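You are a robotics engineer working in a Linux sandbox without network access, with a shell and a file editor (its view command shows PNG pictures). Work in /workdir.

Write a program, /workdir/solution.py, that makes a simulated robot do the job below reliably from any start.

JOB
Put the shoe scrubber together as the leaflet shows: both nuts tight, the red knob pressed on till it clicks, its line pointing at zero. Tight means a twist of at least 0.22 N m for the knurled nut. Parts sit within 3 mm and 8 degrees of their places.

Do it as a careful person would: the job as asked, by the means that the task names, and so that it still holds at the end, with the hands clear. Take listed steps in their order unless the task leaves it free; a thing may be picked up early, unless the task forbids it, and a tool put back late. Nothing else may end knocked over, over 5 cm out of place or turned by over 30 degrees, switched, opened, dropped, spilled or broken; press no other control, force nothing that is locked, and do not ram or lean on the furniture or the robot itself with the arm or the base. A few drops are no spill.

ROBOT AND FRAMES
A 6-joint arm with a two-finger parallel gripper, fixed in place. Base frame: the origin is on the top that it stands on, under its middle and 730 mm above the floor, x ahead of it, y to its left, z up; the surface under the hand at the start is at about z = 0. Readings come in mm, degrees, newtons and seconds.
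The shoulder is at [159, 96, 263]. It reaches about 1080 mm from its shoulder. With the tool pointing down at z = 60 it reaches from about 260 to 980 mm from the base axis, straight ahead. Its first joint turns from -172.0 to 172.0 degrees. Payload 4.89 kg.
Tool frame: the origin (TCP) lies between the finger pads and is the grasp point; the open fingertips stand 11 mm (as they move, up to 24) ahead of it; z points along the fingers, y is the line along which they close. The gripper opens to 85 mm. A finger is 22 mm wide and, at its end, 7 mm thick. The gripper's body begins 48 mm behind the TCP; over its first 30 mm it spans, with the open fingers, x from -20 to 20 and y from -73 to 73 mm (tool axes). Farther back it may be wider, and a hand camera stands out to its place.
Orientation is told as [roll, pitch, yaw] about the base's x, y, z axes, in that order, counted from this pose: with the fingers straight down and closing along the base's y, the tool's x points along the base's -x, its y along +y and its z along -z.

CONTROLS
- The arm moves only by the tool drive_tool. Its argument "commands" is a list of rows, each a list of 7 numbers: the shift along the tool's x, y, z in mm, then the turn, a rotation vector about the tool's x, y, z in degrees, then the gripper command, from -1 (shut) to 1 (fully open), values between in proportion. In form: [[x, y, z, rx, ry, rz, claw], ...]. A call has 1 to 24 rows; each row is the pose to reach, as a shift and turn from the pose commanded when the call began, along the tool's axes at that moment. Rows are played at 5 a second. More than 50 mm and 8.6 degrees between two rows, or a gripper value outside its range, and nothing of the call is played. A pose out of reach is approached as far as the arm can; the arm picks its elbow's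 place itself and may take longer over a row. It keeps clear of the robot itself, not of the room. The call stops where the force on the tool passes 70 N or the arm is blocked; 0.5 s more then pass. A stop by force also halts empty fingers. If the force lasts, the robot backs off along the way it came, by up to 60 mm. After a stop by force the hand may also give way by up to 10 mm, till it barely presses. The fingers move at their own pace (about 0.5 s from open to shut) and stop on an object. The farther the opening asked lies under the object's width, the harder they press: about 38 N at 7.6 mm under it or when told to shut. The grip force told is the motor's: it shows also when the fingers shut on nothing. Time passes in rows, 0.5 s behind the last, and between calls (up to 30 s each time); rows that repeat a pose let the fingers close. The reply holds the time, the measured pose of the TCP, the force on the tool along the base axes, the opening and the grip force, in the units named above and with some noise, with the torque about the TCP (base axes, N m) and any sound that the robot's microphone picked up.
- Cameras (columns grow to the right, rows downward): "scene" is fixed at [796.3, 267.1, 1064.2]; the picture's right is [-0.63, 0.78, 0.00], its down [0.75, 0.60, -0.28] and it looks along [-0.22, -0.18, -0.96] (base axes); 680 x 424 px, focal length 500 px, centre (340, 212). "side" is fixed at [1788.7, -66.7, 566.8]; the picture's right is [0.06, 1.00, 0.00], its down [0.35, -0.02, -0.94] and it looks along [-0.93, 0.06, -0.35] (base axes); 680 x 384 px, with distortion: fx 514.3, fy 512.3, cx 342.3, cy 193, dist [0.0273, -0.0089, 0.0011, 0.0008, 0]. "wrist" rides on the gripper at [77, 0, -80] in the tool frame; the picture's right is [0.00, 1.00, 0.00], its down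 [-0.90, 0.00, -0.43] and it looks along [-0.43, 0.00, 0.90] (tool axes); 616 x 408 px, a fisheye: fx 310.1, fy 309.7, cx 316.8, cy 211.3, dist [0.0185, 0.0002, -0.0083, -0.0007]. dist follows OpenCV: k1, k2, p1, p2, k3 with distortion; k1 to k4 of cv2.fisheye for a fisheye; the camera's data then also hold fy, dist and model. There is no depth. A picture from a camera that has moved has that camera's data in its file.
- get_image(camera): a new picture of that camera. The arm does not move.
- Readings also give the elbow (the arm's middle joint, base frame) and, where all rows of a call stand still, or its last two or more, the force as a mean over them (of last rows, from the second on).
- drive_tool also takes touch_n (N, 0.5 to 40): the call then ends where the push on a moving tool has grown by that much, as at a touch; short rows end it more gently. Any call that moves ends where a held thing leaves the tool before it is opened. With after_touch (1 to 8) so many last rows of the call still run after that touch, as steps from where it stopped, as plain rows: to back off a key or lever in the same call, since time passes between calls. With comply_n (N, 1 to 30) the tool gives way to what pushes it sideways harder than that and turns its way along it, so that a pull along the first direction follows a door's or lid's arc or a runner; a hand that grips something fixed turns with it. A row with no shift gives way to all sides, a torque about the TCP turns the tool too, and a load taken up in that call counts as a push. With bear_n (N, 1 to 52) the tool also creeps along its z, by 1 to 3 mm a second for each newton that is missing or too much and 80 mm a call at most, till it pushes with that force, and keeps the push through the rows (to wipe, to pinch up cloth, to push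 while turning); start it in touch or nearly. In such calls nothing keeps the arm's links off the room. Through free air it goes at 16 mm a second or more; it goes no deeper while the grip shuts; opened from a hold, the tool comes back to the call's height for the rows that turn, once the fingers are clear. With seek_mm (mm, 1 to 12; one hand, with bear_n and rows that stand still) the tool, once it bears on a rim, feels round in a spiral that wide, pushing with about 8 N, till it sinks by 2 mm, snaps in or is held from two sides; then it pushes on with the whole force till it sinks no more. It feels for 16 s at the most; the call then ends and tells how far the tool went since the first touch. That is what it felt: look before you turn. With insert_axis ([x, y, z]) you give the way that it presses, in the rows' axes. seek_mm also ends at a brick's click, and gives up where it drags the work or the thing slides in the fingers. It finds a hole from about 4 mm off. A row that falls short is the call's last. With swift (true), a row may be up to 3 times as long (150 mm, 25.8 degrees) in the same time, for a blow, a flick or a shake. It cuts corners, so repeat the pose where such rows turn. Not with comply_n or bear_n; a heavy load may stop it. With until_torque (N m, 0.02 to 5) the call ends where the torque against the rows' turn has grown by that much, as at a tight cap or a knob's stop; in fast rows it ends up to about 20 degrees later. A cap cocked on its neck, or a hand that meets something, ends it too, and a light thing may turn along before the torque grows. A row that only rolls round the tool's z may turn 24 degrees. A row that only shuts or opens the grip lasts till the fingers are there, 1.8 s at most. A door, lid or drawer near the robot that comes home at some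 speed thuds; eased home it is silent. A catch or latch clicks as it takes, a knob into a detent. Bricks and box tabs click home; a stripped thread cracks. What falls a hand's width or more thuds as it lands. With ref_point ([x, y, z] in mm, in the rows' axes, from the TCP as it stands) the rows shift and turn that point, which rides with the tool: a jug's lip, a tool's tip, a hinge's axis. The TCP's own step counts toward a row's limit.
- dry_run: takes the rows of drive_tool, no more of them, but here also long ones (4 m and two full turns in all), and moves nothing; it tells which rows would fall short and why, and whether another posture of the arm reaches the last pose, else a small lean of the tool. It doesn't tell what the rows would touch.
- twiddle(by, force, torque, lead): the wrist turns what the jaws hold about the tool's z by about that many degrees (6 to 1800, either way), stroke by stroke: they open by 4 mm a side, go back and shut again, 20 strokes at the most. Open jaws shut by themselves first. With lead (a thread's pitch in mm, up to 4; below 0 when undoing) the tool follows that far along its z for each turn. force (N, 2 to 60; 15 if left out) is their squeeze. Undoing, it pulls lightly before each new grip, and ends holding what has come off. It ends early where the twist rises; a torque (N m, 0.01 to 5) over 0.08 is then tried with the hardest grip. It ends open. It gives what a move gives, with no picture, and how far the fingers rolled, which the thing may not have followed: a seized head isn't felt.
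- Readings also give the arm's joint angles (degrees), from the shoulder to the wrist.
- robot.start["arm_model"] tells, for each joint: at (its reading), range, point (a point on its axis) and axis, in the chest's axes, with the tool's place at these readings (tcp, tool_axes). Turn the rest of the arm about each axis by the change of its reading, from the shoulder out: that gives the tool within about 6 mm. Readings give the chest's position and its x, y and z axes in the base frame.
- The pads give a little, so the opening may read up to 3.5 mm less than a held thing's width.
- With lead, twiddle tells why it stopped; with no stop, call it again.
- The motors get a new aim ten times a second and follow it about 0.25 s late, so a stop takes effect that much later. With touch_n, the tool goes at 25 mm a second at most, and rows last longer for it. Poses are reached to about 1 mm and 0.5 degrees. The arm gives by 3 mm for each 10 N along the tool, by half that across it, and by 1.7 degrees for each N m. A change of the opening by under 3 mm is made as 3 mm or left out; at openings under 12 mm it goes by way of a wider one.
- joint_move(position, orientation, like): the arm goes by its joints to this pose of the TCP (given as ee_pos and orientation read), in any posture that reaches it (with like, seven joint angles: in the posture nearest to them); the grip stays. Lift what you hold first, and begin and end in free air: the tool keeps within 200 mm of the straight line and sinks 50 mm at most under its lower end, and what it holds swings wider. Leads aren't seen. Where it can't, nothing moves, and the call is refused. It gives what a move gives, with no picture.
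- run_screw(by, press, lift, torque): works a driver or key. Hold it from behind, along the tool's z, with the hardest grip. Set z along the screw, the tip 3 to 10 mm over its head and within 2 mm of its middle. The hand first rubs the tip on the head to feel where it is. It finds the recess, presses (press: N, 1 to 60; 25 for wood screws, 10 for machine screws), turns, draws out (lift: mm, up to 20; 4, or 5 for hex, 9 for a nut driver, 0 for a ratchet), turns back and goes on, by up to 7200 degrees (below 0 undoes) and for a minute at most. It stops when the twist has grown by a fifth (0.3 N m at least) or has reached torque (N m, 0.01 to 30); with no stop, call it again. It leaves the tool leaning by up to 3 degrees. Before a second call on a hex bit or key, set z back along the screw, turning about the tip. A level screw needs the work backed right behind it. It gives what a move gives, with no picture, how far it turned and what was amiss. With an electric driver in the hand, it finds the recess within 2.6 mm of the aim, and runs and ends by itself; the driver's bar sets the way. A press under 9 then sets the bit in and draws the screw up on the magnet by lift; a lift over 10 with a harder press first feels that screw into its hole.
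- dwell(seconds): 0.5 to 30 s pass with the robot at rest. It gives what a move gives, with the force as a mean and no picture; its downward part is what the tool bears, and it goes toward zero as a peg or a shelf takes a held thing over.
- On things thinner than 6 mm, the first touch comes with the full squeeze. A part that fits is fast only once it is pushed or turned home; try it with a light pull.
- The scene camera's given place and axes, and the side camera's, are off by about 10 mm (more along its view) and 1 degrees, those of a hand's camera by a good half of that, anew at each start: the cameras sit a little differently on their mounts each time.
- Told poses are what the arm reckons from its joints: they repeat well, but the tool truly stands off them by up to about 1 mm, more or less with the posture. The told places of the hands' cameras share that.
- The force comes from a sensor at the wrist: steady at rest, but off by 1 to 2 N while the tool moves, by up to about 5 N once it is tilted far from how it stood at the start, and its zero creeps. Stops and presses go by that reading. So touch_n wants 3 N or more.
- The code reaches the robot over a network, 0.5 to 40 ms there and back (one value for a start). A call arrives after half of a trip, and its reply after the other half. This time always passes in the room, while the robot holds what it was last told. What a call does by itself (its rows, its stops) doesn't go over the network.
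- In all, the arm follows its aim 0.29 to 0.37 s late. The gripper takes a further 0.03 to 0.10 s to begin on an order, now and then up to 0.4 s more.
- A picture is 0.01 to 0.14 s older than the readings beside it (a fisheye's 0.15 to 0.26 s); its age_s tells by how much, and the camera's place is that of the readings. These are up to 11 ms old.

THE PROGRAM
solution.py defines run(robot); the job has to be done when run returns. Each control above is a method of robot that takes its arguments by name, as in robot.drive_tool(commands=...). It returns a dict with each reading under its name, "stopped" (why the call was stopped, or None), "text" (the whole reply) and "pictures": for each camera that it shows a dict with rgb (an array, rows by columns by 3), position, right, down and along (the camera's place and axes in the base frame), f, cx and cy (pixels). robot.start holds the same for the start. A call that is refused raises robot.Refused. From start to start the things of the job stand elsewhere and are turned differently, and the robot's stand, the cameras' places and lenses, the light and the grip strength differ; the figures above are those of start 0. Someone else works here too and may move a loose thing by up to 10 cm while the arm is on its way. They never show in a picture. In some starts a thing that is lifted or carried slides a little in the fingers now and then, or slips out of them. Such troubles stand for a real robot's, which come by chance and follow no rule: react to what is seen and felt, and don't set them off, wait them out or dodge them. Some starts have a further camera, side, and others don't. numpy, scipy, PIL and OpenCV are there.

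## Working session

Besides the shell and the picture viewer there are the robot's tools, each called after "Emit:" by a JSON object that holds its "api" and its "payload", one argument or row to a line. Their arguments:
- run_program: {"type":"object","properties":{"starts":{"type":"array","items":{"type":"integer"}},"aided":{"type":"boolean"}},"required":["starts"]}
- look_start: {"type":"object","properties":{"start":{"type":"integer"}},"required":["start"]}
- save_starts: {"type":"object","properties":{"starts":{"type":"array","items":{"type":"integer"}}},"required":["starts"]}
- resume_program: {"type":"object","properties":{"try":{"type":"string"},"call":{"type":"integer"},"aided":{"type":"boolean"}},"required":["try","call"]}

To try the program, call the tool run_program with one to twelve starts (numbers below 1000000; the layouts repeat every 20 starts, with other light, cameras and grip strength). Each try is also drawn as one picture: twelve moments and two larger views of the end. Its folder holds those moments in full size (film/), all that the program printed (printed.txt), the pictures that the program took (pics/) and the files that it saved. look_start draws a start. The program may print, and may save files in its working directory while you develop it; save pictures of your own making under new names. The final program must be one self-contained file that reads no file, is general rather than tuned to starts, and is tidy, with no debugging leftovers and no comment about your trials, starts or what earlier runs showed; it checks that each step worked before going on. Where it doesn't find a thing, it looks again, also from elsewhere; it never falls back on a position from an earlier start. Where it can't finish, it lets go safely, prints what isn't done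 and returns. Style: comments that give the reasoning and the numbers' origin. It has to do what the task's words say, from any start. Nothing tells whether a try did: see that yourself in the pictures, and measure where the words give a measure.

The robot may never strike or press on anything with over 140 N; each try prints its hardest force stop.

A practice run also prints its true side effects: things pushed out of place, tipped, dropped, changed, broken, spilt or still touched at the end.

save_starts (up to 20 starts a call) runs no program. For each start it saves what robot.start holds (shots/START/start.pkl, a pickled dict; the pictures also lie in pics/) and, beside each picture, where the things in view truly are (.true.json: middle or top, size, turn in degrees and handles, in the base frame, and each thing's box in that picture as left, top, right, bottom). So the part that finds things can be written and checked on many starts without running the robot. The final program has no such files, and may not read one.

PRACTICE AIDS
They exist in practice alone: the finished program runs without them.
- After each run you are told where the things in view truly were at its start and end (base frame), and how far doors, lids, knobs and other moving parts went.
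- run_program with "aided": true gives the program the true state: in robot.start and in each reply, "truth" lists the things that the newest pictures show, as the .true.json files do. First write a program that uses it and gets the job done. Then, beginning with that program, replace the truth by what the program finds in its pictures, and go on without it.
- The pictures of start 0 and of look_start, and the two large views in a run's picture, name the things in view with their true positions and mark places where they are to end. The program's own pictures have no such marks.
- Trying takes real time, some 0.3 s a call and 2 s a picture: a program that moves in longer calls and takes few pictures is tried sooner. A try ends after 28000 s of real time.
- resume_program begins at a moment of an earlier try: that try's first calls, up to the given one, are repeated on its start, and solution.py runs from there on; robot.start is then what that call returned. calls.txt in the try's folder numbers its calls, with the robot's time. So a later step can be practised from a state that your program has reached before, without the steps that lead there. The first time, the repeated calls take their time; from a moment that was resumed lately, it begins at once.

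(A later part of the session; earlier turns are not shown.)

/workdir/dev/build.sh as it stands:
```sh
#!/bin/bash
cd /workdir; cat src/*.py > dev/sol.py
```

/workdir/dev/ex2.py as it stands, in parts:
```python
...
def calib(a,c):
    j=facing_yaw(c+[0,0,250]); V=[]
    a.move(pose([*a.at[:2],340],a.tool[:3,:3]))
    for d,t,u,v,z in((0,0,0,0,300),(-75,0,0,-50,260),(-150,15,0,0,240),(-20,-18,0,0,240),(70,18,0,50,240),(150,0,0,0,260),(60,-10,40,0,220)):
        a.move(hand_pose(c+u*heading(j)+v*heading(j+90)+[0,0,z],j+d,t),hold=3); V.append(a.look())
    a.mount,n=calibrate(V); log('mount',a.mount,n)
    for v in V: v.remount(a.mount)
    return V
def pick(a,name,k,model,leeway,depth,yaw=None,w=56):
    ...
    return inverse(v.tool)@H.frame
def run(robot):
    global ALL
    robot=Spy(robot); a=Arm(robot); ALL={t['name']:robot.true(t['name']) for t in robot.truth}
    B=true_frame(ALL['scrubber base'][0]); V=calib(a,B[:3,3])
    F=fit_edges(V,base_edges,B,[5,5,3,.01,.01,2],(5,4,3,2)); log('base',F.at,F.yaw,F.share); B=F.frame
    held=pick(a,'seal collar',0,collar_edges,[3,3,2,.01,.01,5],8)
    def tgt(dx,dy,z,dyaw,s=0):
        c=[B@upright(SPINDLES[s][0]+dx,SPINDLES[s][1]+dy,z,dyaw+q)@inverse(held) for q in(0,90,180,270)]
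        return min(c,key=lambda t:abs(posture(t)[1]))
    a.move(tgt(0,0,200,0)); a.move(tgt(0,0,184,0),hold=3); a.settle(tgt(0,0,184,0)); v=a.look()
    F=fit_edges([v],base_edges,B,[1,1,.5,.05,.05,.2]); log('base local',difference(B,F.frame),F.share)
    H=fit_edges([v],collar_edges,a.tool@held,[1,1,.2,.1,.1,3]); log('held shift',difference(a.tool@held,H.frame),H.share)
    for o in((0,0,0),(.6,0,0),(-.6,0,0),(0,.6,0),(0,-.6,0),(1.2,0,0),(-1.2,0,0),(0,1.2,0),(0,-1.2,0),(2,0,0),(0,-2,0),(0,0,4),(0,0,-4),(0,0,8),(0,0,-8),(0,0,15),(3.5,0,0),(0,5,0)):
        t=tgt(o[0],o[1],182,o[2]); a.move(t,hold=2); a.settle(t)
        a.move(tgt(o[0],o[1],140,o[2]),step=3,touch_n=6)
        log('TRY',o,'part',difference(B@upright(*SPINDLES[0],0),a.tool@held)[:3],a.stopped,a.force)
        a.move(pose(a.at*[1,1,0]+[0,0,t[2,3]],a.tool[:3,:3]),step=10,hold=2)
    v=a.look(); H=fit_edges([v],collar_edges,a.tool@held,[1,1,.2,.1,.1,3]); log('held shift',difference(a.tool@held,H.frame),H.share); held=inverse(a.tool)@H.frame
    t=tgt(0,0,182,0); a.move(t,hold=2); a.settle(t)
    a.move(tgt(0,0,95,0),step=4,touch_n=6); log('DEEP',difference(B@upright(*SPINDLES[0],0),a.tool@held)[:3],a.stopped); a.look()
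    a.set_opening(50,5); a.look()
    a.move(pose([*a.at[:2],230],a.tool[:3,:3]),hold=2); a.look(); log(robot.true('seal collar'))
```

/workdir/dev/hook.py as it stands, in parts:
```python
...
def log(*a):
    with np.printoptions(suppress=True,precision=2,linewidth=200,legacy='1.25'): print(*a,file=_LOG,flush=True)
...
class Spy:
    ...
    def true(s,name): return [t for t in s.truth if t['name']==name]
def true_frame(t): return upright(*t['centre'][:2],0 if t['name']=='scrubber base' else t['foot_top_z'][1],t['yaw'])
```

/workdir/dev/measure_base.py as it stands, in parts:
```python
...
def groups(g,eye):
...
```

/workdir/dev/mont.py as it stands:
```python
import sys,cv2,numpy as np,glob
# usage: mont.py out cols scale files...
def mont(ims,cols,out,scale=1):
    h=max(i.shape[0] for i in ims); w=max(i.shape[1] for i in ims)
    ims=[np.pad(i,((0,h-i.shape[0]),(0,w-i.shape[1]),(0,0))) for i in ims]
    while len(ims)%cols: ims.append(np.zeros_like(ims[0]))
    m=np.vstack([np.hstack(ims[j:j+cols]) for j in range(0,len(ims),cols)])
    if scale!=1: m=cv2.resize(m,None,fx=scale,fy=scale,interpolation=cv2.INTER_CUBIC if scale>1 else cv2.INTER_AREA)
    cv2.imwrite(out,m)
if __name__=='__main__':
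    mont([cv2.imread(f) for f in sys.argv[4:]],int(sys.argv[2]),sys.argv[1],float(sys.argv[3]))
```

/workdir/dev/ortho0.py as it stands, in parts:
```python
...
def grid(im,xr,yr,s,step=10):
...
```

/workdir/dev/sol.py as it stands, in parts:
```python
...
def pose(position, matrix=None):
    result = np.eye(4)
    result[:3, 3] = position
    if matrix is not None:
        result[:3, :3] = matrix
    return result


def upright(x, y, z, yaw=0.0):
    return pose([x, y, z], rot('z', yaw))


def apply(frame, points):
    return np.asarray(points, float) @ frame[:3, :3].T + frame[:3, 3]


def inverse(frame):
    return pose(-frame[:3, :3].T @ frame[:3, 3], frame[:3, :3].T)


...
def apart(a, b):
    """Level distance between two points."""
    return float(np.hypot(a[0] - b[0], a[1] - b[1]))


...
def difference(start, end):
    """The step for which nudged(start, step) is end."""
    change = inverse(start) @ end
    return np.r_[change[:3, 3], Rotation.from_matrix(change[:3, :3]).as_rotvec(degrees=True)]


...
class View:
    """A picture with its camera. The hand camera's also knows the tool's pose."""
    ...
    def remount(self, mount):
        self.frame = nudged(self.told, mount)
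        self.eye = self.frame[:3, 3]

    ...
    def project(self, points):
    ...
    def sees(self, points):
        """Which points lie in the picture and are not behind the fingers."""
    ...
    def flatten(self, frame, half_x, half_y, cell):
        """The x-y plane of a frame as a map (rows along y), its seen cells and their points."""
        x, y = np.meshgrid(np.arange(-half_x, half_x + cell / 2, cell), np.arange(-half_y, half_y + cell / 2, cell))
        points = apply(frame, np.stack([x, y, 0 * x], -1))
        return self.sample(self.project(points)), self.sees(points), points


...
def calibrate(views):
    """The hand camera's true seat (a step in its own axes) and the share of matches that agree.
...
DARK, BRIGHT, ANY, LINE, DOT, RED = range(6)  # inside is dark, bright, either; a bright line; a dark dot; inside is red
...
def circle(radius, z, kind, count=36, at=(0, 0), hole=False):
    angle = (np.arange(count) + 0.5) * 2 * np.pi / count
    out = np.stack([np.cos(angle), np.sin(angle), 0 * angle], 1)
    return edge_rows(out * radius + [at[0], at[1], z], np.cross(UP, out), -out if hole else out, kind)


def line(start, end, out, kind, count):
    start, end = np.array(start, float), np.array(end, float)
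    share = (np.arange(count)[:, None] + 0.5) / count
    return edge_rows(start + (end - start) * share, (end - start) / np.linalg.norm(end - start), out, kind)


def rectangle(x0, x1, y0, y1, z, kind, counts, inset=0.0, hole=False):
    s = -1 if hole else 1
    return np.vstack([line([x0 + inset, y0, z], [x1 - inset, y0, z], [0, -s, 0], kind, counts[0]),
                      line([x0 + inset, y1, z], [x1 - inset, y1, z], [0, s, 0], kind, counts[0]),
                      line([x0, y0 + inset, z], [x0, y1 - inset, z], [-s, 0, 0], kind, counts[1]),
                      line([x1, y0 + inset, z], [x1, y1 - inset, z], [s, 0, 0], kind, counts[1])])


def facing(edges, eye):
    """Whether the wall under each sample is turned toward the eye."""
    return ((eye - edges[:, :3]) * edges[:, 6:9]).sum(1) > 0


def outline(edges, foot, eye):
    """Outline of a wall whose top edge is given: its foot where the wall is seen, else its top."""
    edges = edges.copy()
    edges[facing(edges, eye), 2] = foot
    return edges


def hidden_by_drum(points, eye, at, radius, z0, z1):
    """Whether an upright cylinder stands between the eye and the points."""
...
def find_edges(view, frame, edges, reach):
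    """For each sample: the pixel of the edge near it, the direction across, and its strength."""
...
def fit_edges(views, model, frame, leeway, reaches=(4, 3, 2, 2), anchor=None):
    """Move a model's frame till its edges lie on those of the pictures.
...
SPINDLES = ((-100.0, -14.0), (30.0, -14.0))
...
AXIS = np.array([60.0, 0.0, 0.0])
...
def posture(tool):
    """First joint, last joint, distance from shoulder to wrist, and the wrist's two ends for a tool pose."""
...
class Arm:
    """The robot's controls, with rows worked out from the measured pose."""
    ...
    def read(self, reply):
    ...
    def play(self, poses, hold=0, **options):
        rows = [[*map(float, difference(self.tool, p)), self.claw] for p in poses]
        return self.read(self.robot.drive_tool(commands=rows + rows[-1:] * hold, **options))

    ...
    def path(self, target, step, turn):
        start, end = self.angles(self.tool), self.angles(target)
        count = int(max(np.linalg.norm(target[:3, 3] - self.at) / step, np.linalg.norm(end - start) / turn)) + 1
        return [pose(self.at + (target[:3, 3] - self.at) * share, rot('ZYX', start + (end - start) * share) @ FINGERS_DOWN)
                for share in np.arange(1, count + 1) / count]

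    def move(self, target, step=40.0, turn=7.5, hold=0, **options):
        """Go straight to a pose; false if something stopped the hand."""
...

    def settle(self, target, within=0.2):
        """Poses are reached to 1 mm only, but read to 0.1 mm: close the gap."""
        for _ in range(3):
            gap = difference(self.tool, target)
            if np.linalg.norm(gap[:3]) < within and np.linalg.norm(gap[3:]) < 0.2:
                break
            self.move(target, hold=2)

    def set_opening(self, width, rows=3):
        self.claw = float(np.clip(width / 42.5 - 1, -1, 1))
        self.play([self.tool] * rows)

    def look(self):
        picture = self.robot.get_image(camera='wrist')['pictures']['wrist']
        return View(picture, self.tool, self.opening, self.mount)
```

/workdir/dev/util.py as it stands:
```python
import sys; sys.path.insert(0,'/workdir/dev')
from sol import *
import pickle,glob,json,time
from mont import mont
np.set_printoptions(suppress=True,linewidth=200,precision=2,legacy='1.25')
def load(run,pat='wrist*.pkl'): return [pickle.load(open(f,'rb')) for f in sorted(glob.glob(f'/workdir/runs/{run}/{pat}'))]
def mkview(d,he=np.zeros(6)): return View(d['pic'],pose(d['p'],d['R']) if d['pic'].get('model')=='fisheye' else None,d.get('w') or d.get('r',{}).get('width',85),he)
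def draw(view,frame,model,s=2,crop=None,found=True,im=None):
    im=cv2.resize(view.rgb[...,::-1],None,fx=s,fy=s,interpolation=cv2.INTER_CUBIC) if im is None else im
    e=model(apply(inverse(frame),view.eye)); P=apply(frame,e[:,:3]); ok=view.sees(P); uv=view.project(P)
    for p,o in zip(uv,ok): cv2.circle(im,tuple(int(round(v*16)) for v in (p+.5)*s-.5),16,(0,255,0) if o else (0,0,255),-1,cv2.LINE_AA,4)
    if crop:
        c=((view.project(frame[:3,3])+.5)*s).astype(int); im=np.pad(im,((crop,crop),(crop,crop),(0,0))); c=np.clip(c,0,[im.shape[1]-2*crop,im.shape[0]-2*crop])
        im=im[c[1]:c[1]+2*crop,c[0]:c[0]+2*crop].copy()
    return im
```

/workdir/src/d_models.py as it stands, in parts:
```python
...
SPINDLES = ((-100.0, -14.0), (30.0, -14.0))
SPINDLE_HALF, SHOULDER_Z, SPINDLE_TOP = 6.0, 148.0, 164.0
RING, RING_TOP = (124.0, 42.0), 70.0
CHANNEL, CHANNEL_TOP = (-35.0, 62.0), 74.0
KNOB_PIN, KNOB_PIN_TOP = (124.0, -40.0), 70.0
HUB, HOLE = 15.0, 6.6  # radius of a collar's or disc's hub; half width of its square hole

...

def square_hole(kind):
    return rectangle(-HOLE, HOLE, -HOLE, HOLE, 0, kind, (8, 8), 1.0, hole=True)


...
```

```bash
cd /workdir; d=$(ls -d runs/*_start4 | tail -1); cat $d/log.txt
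```

```text
0 0.2 679.1 -146.8 360.5 -0.1 -0.1 -3.2 | 679.1 -146.8 360.5 -0.1 -0.1 -3.2 | 678.0 -147.3 360.6 -0.1 -0.1 -3.2 | 677.8 -146.1 360.6 -0.1 -0.1 -3.2 | 677.8 -146.2 360.6 -0.1 -0.1 -3.2 | 677.8 -146.2 360.6 -0.1 -0.1 -3.2 | 677.8 -146.2 360.6 -0.1 -0.1 -3.2 | 677.8 -146.2 360.6 -0.1 -0.1 -3.2 | 676.8 -146.8 360.5 -0.1 -0.1 -3.2 | 676.9 -146.7 360.5 -0.1 -0.1 -3.2 | 676.8 -146.7 360.5 -0.1 -0.1 -3.2 | 676.8 -146.8 360.5 -0.1 -0.1 -3.2
0 -0.2 676.9 -146.8 360.5 -0.1 -0.1 -3.2 | 676.9 -146.7 360.5 -0.1 -0.1 -3.2 | 676.9 -146.7 360.5 -0.1 -0.1 -3.2 | 676.9 -146.7 360.5 -0.1 -0.1 -3.2 | 676.9 -146.8 360.5 -0.1 -0.1 -3.2 | 677.9 -146.2 360.5 -0.1 -0.1 -3.2 | 677.8 -146.3 360.5 -0.1 -0.1 -3.2 | 677.8 -146.3 360.5 -0.1 -0.1 -3.2
1 0.2 677.8 -146.3 360.5 -0.1 -0.1 -3.2 | 677.8 -146.3 360.5 -0.1 -0.1 -3.2 | 677.8 -146.3 360.5 -0.1 -0.1 -3.2 | 677.8 -146.3 360.5 -0.1 -0.1 -3.2 | 677.8 -146.3 360.5 -0.1 -0.1 -3.2 | 678.4 -144.9 360.7 -0.1 -0.1 -3.2 | 678.4 -144.9 360.7 -0.1 -0.1 -3.2 | 678.4 -144.9 360.7 -0.1 -0.1 -3.2 | 678.4 -144.9 360.7 -0.1 -0.1 -3.2 | 678.4 -144.9 360.7 -0.1 -0.1 -3.2
2 0.2 678.4 -144.9 360.7 -0.1 -0.1 -3.2 | 678.4 -144.9 360.7 -0.1 -0.1 -3.2 | 678.4 -144.9 360.7 -0.1 -0.1 -3.2 | 678.4 -144.9 360.7 -0.1 -0.1 -3.2 | 678.3 -144.9 359.6 -0.1 -0.1 -3.2 | 678.3 -144.9 359.6 -0.1 -0.1 -3.2 | 678.3 -144.9 359.6 -0.1 -0.1 -3.2 | 678.3 -144.9 359.6 -0.1 -0.1 -3.2 | 678.3 -144.9 359.6 -0.1 -0.1 -3.2 | 678.2 -144.8 358.5 -0.1 -0.1 -3.2
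2 -0.2 678.2 -144.8 358.6 -0.1 -0.1 -3.2 | 678.1 -144.9 359.5 -0.1 -0.1 -3.2 | 678.1 -144.9 359.4 -0.1 -0.1 -3.2 | 678.1 -144.9 359.4 -0.1 -0.1 -3.2 | 678.1 -144.9 359.5 -0.1 -0.1 -3.2 | 678.1 -144.9 359.4 -0.1 -0.1 -3.2
3 0.1 678.1 -144.9 359.4 -0.1 -0.1 -3.2 | 678.1 -144.9 359.4 -0.1 -0.1 -3.2 | 678.1 -144.9 359.4 -0.1 -0.1 -3.2 | 678.1 -144.8 360.4 -0.6 -0.3 -3.2 | 678.1 -144.8 360.4 -0.5 -0.3 -3.2 | 678.1 -144.8 360.4 -0.5 -0.3 -3.2 | 678.1 -144.7 360.4 -0.8 0.1 -3.2 | 678.1 -144.8 360.4 -0.8 0.1 -3.2 | 678.2 -144.8 360.4 -0.8 0.1 -3.2 | 678.1 -144.7 360.4 -1.2 -0.2 -3.2
4 0.1 678.1 -144.7 360.4 -1.2 -0.2 -3.2 | 678.1 -144.7 360.4 -1.2 -0.2 -3.2 | 678.1 -144.7 360.4 -1.2 -0.2 -3.2 | 678.2 -144.7 360.4 -1.1 0.5 -3.2 | 678.2 -144.7 360.4 -1.1 0.5 -3.2 | 678.2 -144.7 360.4 -1.1 0.5 -3.2 | 678.2 -144.7 360.4 -1.1 0.5 -3.2 | 678.2 -144.7 360.4 -1.1 0.5 -3.2
5 0.1 678.2 -144.7 360.4 -1.1 0.5 -3.2 | 678.2 -144.7 360.4 -1.1 0.5 -3.2 | 678.2 -144.7 360.4 -1.1 0.5 -3.2 | 678.2 -144.7 360.4 -1.1 0.5 -3.2 | 678.2 -144.7 360.3 -1.1 0.5 -3.7 | 678.2 -144.7 360.3 -1.1 0.5 -3.7 | 678.2 -144.7 360.4 -1.1 0.5 -3.7 | 678.2 -144.7 360.3 -1.1 0.5 -3.7 | 678.2 -144.7 360.4 -1.1 0.5 -3.7 | 678.2 -144.7 360.3 -1.1 0.5 -4.2
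5 -0.1 678.2 -144.7 360.3 -1.1 0.5 -4.2 | 678.2 -144.7 360.3 -1.1 0.5 -4.2 | 678.2 -144.7 360.3 -1.1 0.5 -3.7 | 678.2 -144.7 360.3 -1.1 0.5 -3.7 | 678.2 -144.7 360.3 -1.1 0.5 -3.7 | 678.2 -144.7 360.3 -1.1 0.5 -3.7
```

```bash
cd /workdir
python3 - <<'E'
import re
s=open('src/f_arm.py').read()
s=s.replace('''    def settle(self, target, within=0.2):
        """Poses are reached to 1 mm only, but read to 0.1 mm: close the gap."""
        for _ in range(3):
            gap = difference(self.tool, target)
            if np.linalg.norm(gap[:3]) < within and np.linalg.norm(gap[3:]) < 0.2:
                break
            self.move(target, hold=2)
''','''    def settle(self, target):
        """Close the gap left by a long move. The motors aim in steps of about 1.1 mm and 0.5 degrees."""
        for _ in range(3):
            gap = difference(self.tool, target)
            if apart(self.at, target[:3, 3]) < 0.7 and abs(gap[2]) < 1 and np.abs(gap[3:]).max() < 0.45:
                break
            self.move(target, hold=2)
''')
open('src/f_arm.py','w').write(s)
s=open('dev/ex2.py').read()
s=s[:s.index('def run(robot)')]
open('dev/ex2.py','w').write(s)
E
cat > dev/ex4.py <<'E'
def run(robot):
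    global ALL
    robot=Spy(robot); a=Arm(robot); ALL={t['name']:robot.true(t['name']) for t in robot.truth}
    B=true_frame(ALL['scrubber base'][0]); V=calib(a,B[:3,3])
    F=fit_edges(V,base_edges,B,[5,5,3,.01,.01,2],(5,4,3,2)); log('base',F.at,F.yaw,F.share); B=F.frame
    held=pick(a,'seal collar',0,collar_edges,[3,3,2,.01,.01,5],8)
    def tgt(dx,dy,z,dyaw,s=0):
        c=[B@upright(SPINDLES[s][0]+dx,SPINDLES[s][1]+dy,z,dyaw+q)@inverse(held) for q in(0,90,180,270)]
        return min(c,key=lambda t:abs(posture(t)[1]))
    a.move(tgt(0,0,200,0)); a.move(tgt(0,0,184,0),hold=3); a.settle(tgt(0,0,184,0)); v=a.look()
    F=fit_edges([v],base_edges,B,[1,1,.5,.05,.05,.2]); log('base local',difference(B,F.frame),F.share); B=F.frame
    for mode in('t20','bear','seek','comply'):
      for o in((0,0,0),(1,0,0),(-1,1,0),(0,-1.6,0),(0,0,6),(1,1,-10)):
        t=tgt(o[0],o[1],182,o[2]); a.move(t,hold=2); v=a.look()
        H=fit_edges([v],collar_edges,a.tool@held,[1,1,.2,.1,.1,3]); sh=difference(a.tool@held,H.frame); held=inverse(a.tool)@H.frame
        t=tgt(o[0],o[1],182,o[2]); a.settle(t); p0=difference(B@upright(*SPINDLES[0],0),a.tool@held)[:2]; t0=a.reply['time']
        end=pose(a.at-[0,0,42],a.tool[:3,:3])
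        if mode=='t20': a.move(end,step=3,touch_n=20)
        elif mode=='comply': a.move(end,step=3,touch_n=15,comply_n=1.5)
        else:
            a.move(end,step=3,touch_n=5)
            if a.stopped:
                if mode=='bear': a.play([a.tool]*6,bear_n=15)
                else: a.play([a.tool]*3,bear_n=10,seek_mm=3)
        log('TRY',mode,o,'slid',sh[[0,1,5]],'from',p0,'to',difference(B@upright(*SPINDLES[0],0),a.tool@held)[:3],(a.stopped or '')[:100 if mode=='seek' else 20],a.force,'%.1fs'%(a.reply['time']-t0))
        a.move(pose(a.at*[1,1,0]+[0,0,t[2,3]],a.tool[:3,:3]),step=10,hold=2)
    v=a.look(); F=fit_edges([v],base_edges,B,[1,1,.5,.05,.05,.2]); log('base local',difference(B,F.frame),F.share); B=F.frame
    t=tgt(0,0,182,0); a.move(t,hold=2); a.settle(t)
    a.move(tgt(0,0,95,0),step=4,touch_n=20); log('DEEP',difference(B@upright(*SPINDLES[0],0),a.tool@held)[:3],a.at,a.stopped); a.look()
    a.set_opening(50,5); a.look()
    a.move(pose([*a.at[:2],230],a.tool[:3,:3]),hold=2); a.look()
E
dev/build.sh; cat dev/sol.py dev/hook.py dev/ex2.py dev/ex4.py > solution.py
```

```text
(no output)
```

Emit:
{"api": "run_program", "payload": {
  "starts": [4],
  "aided": true
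}}

```text
start 4: the program ran to its end; ended at 302 s after 162 calls; force stops 0; side effects: none; picture: runs/008_start4/film.png
truly, at the start (base frame, mm): scrubber base middle [620.0, 54.0, 82.0], turned 42.0 degrees; seal collar middle [383.0, 225.0, 11.0], turned 148.0 degrees; blue brush disc middle [819.0, -244.0, 17.0], turned 140.0 degrees; yellow brush disc middle [835.0, -97.0, 17.0], turned 120.0 degrees; white brush disc middle [307.0, 165.0, 17.0], turned 158.0 degrees; seal collar middle [433.0, 281.0, 11.0], turned 123.0 degrees; blue brush disc middle [227.0, 235.0, 17.0], turned 123.0 degrees; yellow brush disc middle [754.0, -160.0, 17.0], turned 133.0 degrees; white brush disc middle [900.0, -181.0, 17.0], turned 106.0 degrees; splash guard middle [714.0, -258.0, 59.0], turned 128.0 degrees; soap cup middle [276.0, 320.0, 27.0], turned 138.0 degrees; knurled nut middle [329.0, 273.0, 15.0], turned 138.0 degrees; knurled nut middle [379.0, 329.0, 15.0], turned 138.0 degrees; speed knob middle [457.0, 433.0, 10.0], turned -171.0 degrees; dark brush tray middle [803.0, -190.0, 9.0], turned 128.0 degrees; shoe scrubber leaflet middle [344.0, -194.0, 133.0], turned 125.0 degrees
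truly, at the end (base frame, mm): scrubber base middle [620.0, 54.0, 82.0], turned 42.0 degrees; seal collar middle [555.0, -23.0, 65.0], turned 132.0 degrees; blue brush disc middle [819.0, -244.0, 17.0], turned 140.0 degrees; yellow brush disc middle [835.0, -97.0, 17.0], turned 120.0 degrees; white brush disc middle [307.0, 165.0, 17.0], turned 158.0 degrees; seal collar middle [433.0, 281.0, 11.0], turned 123.0 degrees; blue brush disc middle [227.0, 235.0, 17.0], turned 123.0 degrees; yellow brush disc middle [754.0, -160.0, 17.0], turned 133.0 degrees; white brush disc middle [900.0, -181.0, 17.0], turned 106.0 degrees; splash guard middle [714.0, -258.0, 59.0], turned 128.0 degrees; soap cup middle [276.0, 320.0, 27.0], turned 138.0 degrees; knurled nut middle [329.0, 273.0, 15.0], turned 138.0 degrees; knurled nut middle [379.0, 329.0, 15.0], turned 138.0 degrees; speed knob middle [457.0, 433.0, 10.0], turned -171.0 degrees; shoe scrubber leaflet middle [344.0, -194.0, 133.0], turned 125.0 degrees; dark brush tray middle [803.0, -190.0, 9.0], turned 128.0 degrees
```

```bash
cd /workdir; d=$(ls -d runs/*_start4 | tail -1); grep -v '^  #' $d/log.txt | cut -c1-230; grep seek_mm $d/log.txt | cut -c1-600 | head -3
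```

```text
mount [ 3.38  2.25  3.55 -0.46  0.28 -0.54] 1508
base [620.65  53.11  -0.07] 42.187433557992854 0.8527827648114902
seal collar fit [383.71 225.06  15.66] 148.29568957369656 0.6510416666666666 true [383. 225.  18.] 148.0
held shift [-0.24 -0.61  0.   -0.    0.    0.58] 0.8253968253968254
base local [ 0.    0.51 -0.14 -0.01  0.01 -0.08] 0.8563218390804598
TRY t20 (0, 0, 0) slid [-0.01  0.11  0.37] from [-0.02  0.68] to [  0.65  -0.01 140.83]  [3.1 1.7 1.6] 3.8s
TRY t20 (1, 0, 0) slid [ 0.51 -0.13  0.09] from [ 1.24 -0.25] to [  1.16   0.11 139.69]  [-0.5 -0.1  0.4] 3.7s
TRY t20 (-1, 1, 0) slid [-0.48  0.03 -0.02] from [-0.51  1.1 ] to [  0.95   0.   141.38]  [5.7 2.9 2.4] 3.6s
TRY t20 (0, -1.6, 0) slid [0.02 0.17 0.04] from [ 0.44 -1.8 ] to [  0.73  -0.51 153.13] stopped in row 14: t [-2.   2.1 -1.1] 3.4s
TRY t20 (0, 0, 6) slid [ 0.02 -0.14 -0.43] from [-0.26  0.24] to [  0.62  -0.27 154.33] stopped in row 15: t [0.1 0.  1.3] 3.5s
TRY t20 (1, 1, -10) slid [-0.15  0.1  -0.77] from [0.8 1.2] to [  0.7   -0.53 154.53] stopped in row 14: t [ 1.  -3.   0.9] 3.4s
TRY bear (0, 0, 0) slid [ 0.24 -0.1   0.61] from [-0.22  0.59] to [  0.48   0.21 131.32]  [2.64 1.54 1.15] 4.9s
TRY bear (1, 0, 0) slid [-0.26 -0.07 -0.08] from [1.6  0.29] to [  1.05  -0.18 122.22]  [-0.13 -0.64 -0.06] 4.9s
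TRY bear (-1, 1, 0) slid [-0.05  0.14 -0.6 ] from [-0.65  1.49] to [  0.32   0.16 140.91]  [ 3.62 -0.16  3.05] 4.9s
TRY bear (0, -1.6, 0) slid [ 0.03 -0.31  0.46] from [ 0.59 -1.22] to [  0.81  -0.89 154.59]  [-4.78  3.16 12.82] 4.8s
TRY bear (0, 0, 6) slid [-0.06  0.03  0.46] from [0.2 0.3] to [  0.83   0.1  154.29]  [-3.78  0.76 12.72] 4.9s
TRY bear (1, 1, -10) slid [-0.1 -0.3 -0.1] from [1.2  0.56] to [  1.21  -0.2  154.72]  [-3.03 -2.07 13.86] 4.9s
TRY seek (0, 0, 0) slid [ 0.25  0.57 -0.23] from [-0.25 -0.58] to [  0.76   0.24 100.52] stopped in row 3: it sank and bears again, or is held from two sides; the commanded pose is now the  [-3.19  1.9   3.96] 11.6s
TRY seek (1, 0, 0) slid [ 0.03 -0.36 -0.55] from [ 1.66 -0.06] to [  1.56  -0.04 100.55] stopped in row 3: it sank and bears again, or is held from two sides; the commanded pose is now the  [-3.55 -1.57  3.23] 18.2s
TRY seek (-1, 1, 0) slid [0.07 0.3  0.17] from [-0.93  0.89] to [  1.16  -0.24 100.52] stopped in row 3: it sank and bears again, or is held from two sides; the commanded pose is now the  [-0.27  0.49  3.01] 8.8s
TRY seek (0, -1.6, 0) slid [ 0.4  -0.06 -0.17] from [ 0.3 -1.6] to [  0.8    0.32 100.5 ] stopped in row 3: it sank and bears again, or is held from two sides; the commanded pose is now the  [-3.05  1.79  4.29] 12.7s
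TRY seek (0, 0, 6) slid [0.26 0.57 0.15] from [-0.14 -0.38] to [  0.8    0.34 140.96] stopped in row 3: it sank and bears again, or is held from two sides; the commanded pose is now the  [-4.48  3.04  6.73] 10.3s
TRY seek (1, 1, -10) slid [-0.66 -0.31 -1.12] from [1.01 0.54] to [  0.91   0.09 154.51] stopped in row 3: it sank and bears again, or is held from two sides; the commanded pose is now the  [-0.41 -0.44  7.36] 7.7s
TRY comply (0, 0, 0) slid [ 0.25 -0.2  -0.38] from [0.04 0.32] to [  1.03   0.37 139.77]  [-0.3 -0.4  0.1] 3.7s
TRY comply (1, 0, 0) slid [-0.21  0.01 -1.05] from [0.89 0.03] to [  1.05  -0.1  141.06]  [-0.2 -0.1  0.2] 3.7s
TRY comply (-1, 1, 0) slid [ 0.11  0.23 -0.52] from [-0.81  1.34] to [  1.09   0.18 140.04]  [-2.6 -2.4  1.2] 3.7s
TRY comply (0, -1.6, 0) slid [ 0.35 -0.25  0.42] from [-0.13 -1.79] to [  0.53  -1.23 154.54] stopped in row 14: t [-0.5  0.2  1. ] 3.1s
TRY comply (0, 0, 6) slid [-0.41 -0.2   0.77] from [ 0.04 -0.49] to [  1.31  -0.69 154.26] stopped in row 14: t [0.3 0.2 1.7] 3.2s
TRY comply (1, 1, -10) slid [ 0.24  0.32 -0.25] from [1.55 0.68] to [  1.31  -0.3  154.25] stopped in row 14: t [ 0.  -0.6  1.3] 3.2s
base local [-0.36  0.37 -0.11 -0.    0.01 -0.13] 0.7857142857142857
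DEEP [  0.85  -0.09 100.65] [554.8 -23.7 116.4] stopped in row 2: the force on the tool changed by as much as was asked; the commanded pose now lies on the row's line, as far along as the tool got
  #98 drive 3 {'bear_n': 10, 'seek_mm': 3} t 164.4 [555.3, -23.8, 116.3] [1.6, 1.5, -0.8] F [-3.19, 1.9, 3.96] Tz 0.03 w 30.1 46.9 j6 -18.2 STOP stopped in row 3: it sank and bears again, or is held from two sides; the commanded pose is now the measured one {'the tool went since the first touch': [0.7, 0.3, -53.6], 'stopped in row 3': 'it sank and bears again, or is held from two sides; the commanded pose is now the measured one'}
  #103 drive 3 {'bear_n': 10, 'seek_mm': 3} t 186.8 [555.2, -23.4, 116.3] [0.4, -0.8, -1.0] F [-3.55, -1.57, 3.23] Tz 0.01 w 30.1 47.3 j6 -17.8 STOP stopped in row 3: it sank and bears again, or is held from two sides; the commanded pose is now the measured one {'the tool went since the first touch': [0.0, 0.1, 0.0], 'stopped in row 3': 'it sank and bears again, or is held from two sides; the commanded pose is now the measured one'}
  #108 drive 3 {'bear_n': 10, 'seek_mm': 3} t 199.8 [555.5, -23.5, 116.3] [-0.2, -0.1, -0.9] F [-0.27, 0.49, 3.01] Tz 0.02 w 30.1 46.7 j6 -17.4 STOP stopped in row 3: it sank and bears again, or is held from two sides; the commanded pose is now the measured one {'the tool went since the first touch': [1.5, 0.2, -53.9], 'stopped in row 3': 'it sank and bears again, or is held from two sides; the commanded pose is now the measured one'}
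```

```bash
cd /workdir
cat > dev/measure_part.py <<'E'
from util import *
def measure(V,groups,G,T,fixed=(),lee=(3,3,.01,.01,.01,5)):
    g=dict(G); keys=[k for k in g if k not in fixed]; model=lambda eye: groups(g,eye)
    F=T
    for it in range(6):
        F=fit_edges(V,model,F,lee,(4,3,2) if it==0 else (2,2),T).frame
        A=np.eye(len(keys))*.1;B=0
        for v in V:
            f=fit_edges([v],model,F,[.2,.2,.1,.01,.01,.1],(2,)).frame
            eye=apply(inverse(f),v.eye); e=model(eye); ok=v.sees(apply(f,e[:,:3]))
            uv,ac,st=find_edges(v,f,e,4 if it<2 else 2); m=lambda e:((v.project(apply(f,e[:,:3]))-uv)*ac).sum(1); r=m(e); w=ok*np.clip(st/.06,0,1)**2/(1+(r/(2 if it<2 else .7))**2)**2
            J=[]
            for k in keys:
                e2=groups({**g,k:g[k]+1e-4},eye); J.append((m(e2)-r)/1e-4 if len(e2)==len(e) else 0*r)
            J=np.clip(np.array(J).T,-20,20); A=A+J.T@(J*w[:,None]); B=B+J.T@(w*r)
        for k,x in zip(keys,-np.linalg.solve(A,B)): g[k]+=x
    R=fit_edges(V,model,F,lee,(2,),T); print(R.at,round(R.yaw,1),round(R.share,2),' '.join(f'{k}={g[k]:.2f}' for k in keys))
    return [draw(v,R.frame,model,3.5,150) for v in V]
def col(g,eye):
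    f=outline(circle(g['R'],g['z1'],DARK,36),g['z0'],eye)
    return np.vstack([rectangle(-g['h'],g['h'],-g['h'],g['h'],0,ANY,(8,8),1,True),circle(g['hub'],0,ANY,28),f[~hidden_by_drum(f[:,:3],eye,(0,0),16,-10,0)]])
def disc(g,eye):
    f=circle(g['R'],g['z1'],BRIGHT,36)
    return np.vstack([rectangle(-g['h'],g['h'],-g['h'],g['h'],0,BRIGHT,(8,8),1,True),circle(g['hub'],0,ANY,28),f[~hidden_by_drum(f[:,:3],eye,(0,0),16,-10,0)]])
def nut(g,eye): return np.vstack([circle(g['r'],g['z'],RED,32),circle(g['R'],g['z1'],ANY,32)])
def knob(g,eye):
    rim=circle(g['R'],g['z1'],RED,36); f=facing(rim,eye); rim[f,9]=ANY
    foot=circle(g['R0'],g['z0'],RED,36); foot=foot[f]
    return np.vstack([rim[np.hypot(rim[:,0],rim[:,1]-15)>3],foot,line([0,4,g['z']],[0,14,g['z']],[1,0,0],LINE,12)])
def cup(g,eye): return np.vstack([circle(g['R'],g['z'],ANY,40),circle(g['r'],g['z'],BRIGHT,40,hole=True)])
D=load('005_start4'); he=np.array([3.2,2.1,3.7,-0.47,0.27,-0.42]); V=[mkview(d,he) for d in D]
D2=load('008_start4'); V2=[mkview(d,he) for d in D2[7:9]]
o=measure(V[29:32]+V2,col,dict(h=6.6,hub=15,R=25,z1=-10,z0=-14),upright(383,225,18,148))
o+=measure(V[32:35],disc,dict(h=6.6,hub=15,R=22,z1=-12),upright(835,-97,30,120))
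o+=measure(V[35:38],nut,dict(r=8,z=0,R=15,z1=-1),upright(329,273,26,138))[1:]
o+=measure(V[38:41],knob,dict(R=15,z1=-.5,z=0,R0=16,z0=-19),upright(457,433,20,-171))
o+=measure(V[41:44],cup,dict(R=21,r=18.5,z=0),upright(276,320,50,138))[1:]
mont(o,5,'tmp/a.png')
E
python3 dev/measure_part.py
```

```text
[383.46 224.51  18.  ] 148.0 0.77 h=6.96 hub=14.43 R=24.81 z1=-13.16 z0=-14.63
[834.76 -98.48  30.  ] 120.0 0.65 h=6.34 hub=15.20 R=21.95 z1=-13.06
[329.77 272.43  26.  ] 138.0 0.91 r=8.00 z=-0.17 R=14.98 z1=-0.59
[456.8  432.45  20.  ] -172.8 0.54 R=15.25 z1=-1.05 z=-0.77 R0=15.03 z0=-24.25
[276.48 319.79  50.  ] 138.0 0.88 R=20.82 r=18.43 z=-1.08
```

View /workdir/tmp/a.png

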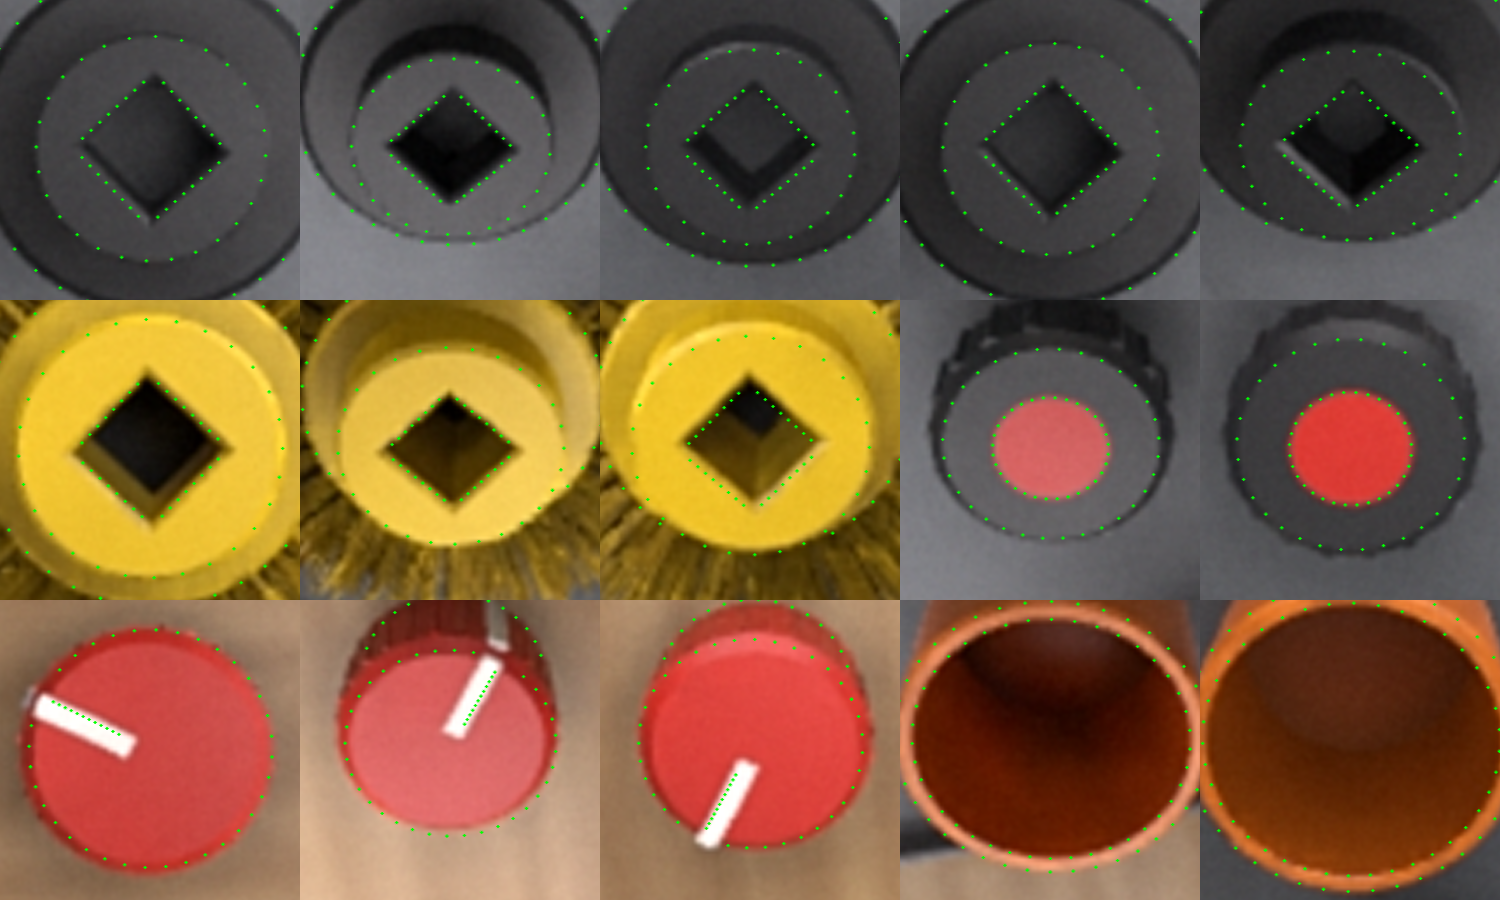

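```bash
cd /workdir; python3 - <<'E'
s=open('src/d_models.py').read()
s=s[:s.index('def square_hole')]+'''def square_hole(half, kind):
    return rectangle(-half, half, -half, half, 0, kind, (8, 8), 1.0, hole=True)


def collar_edges(eye):
    flange = outline(circle(24.8, -13.2, DARK, 36), -14.3, eye)
    return np.vstack([square_hole(6.9, ANY), circle(14.4, 0, ANY, 24),
                      flange[~hidden_by_drum(flange[:, :3], eye, (0, 0), HUB + 1, -13, 0)]])


def disc_edges(eye):
    core = circle(22, -13, BRIGHT, 20)
    return np.vstack([square_hole(6.5, BRIGHT), circle(HUB, 0, ANY, 28),
                      core[~hidden_by_drum(core[:, :3], eye, (0, 0), HUB + 1, -13, 0)]])


def nut_edges(eye):
    return np.vstack([circle(8, 0, RED, 32), circle(15, -0.5, ANY, 20)])


def knob_edges(eye):
    """The knob's white line runs from its middle toward its y."""
    rim, face = circle(15.4, -1.5, RED, 40), circle(14.1, 0, ANY, 32)
    round_edges = np.vstack([rim[~facing(rim, eye)], face[facing(face, eye)]])
    return np.vstack([round_edges[(round_edges[:, 1] < 0) | (np.abs(round_edges[:, 0]) > 3)],
                      line([-1.3, 3.5, 0], [-1.3, 14, 0], [-1, 0, 0], BRIGHT, 10),
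                      line([1.3, 3.5, 0], [1.3, 14, 0], [1, 0, 0], BRIGHT, 10),
                      line([-0.6, 2.2, 0], [0.6, 2.2, 0], [0, -1, 0], BRIGHT, 2)])


def cup_edges(eye):
    return np.vstack([circle(20.8, -0.7, ANY, 40), circle(18.4, -0.7, BRIGHT, 40, hole=True)])

'''
s=s.replace("HUB, HOLE = 15.0, 6.6  # radius of a collar's or disc's hub; half width of its square hole","HUB = 15.0  # radius of a collar's or disc's hub").replace('148.0, 164.0','146.0, 164.0')
open('src/d_models.py','w').write(s)
E
dev/build.sh; python3 - <<'E'
import sys; sys.path.insert(0,'dev')
from util import *
for i in range(20):
    t=json.load(open(f'shots/{i}/pics/000_scene.true.json'))['things'][0]; B=upright(*t['centre'][:2],0,t['yaw'])
    print(i,[int(apart(apply(B,[*p,0]),AXIS)) for p in(*SPINDLES,CHANNEL,KNOB_PIN,RING)],end='; ')
print()
for run in('006_start4','008_start4'):
    D=load(run); V=[mkview(d) for d in D]; he,n=calibrate(V[:7]); [v.remount(he) for v in V]
    F=fit_edges(V[7:9],collar_edges,upright(383,225,18,148),[3,3,2,.01,.01,5],(5,4,3,2)); print(F.at,F.yaw,F.share)
    H=fit_edges(V[9:10],collar_edges,upright(*V[9].tool[:2,3],F.at[2]+50,148),[1,1,.2,.01,.01,5],(5,4,3,2)); print('in hand',apply(inverse(V[9].tool),H.at),H.share)
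    H=fit_edges(V[9:10],collar_edges,H.frame,[3,3,3,.01,.01,5],(2,2)); print('in hand free',apply(inverse(V[9].tool),H.at),H.share)
D=load('005_start4'); V=[mkview(d,he) for d in D]
F=fit_edges(V[38:41],knob_edges,upright(457,433,20,-171),[3,3,2,.01,.01,5],(5,4,3,2)); print(F.at,F.yaw,F.share)
# plate: ortho views of scene pictures
from ortho0 import grid
o=[]
for i in(9,12,17,10):
    s=pickle.load(open(f'shots/{i}/start.pkl','rb')); v=View(s['pictures']['scene'])
    im=v.flatten(upright(0,0,100),250,250,1.35)[0].clip(0,255).astype(np.uint8)[::-1]; o.append(grid(np.clip(im*1.6,0,255).astype(np.uint8),(-250,250),(-250,250),1/1.35,50))
mont(o,4,'tmp/a.png')
E
```

```text
0 [464, 537, 437, 620, 565]; 1 [619, 547, 519, 535, 457]; 2 [506, 579, 479, 662, 606]; 3 [650, 544, 642, 456, 516]; 4 [495, 595, 498, 687, 646]; 5 [646, 522, 610, 424, 460]; 6 [582, 653, 553, 734, 676]; 7 [628, 519, 535, 466, 411]; 8 [521, 577, 479, 652, 589]; 9 [306, 297, 219, 348, 274]; 10 [518, 584, 485, 664, 605]; 11 [680, 586, 686, 506, 574]; 12 [570, 501, 598, 442, 522]; 13 [520, 484, 572, 454, 535]; 14 [538, 504, 591, 474, 556]; 15 [487, 557, 457, 638, 581]; 16 [598, 725, 652, 822, 812]; 17 [507, 499, 575, 489, 569]; 18 [167, 292, 260, 381, 397]; 19 [521, 570, 613, 599, 666]; 
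[383.22 224.61  18.09] 147.97266299167532 0.8603351955307262
in hand [ 0.01 -0.04 14.54] 0.9193548387096774
in hand free [-0.24 -0.03 14.9 ] 0.9354838709677419
[383.52 224.66  17.78] 147.9048798395716 0.7821229050279329
in hand [-0.06  0.16 13.52] 0.9333333333333333
in hand free [-0.1   0.16 13.57] 0.9
[457.59 432.51  20.04] -171.91308723598624 0.764367816091954
```

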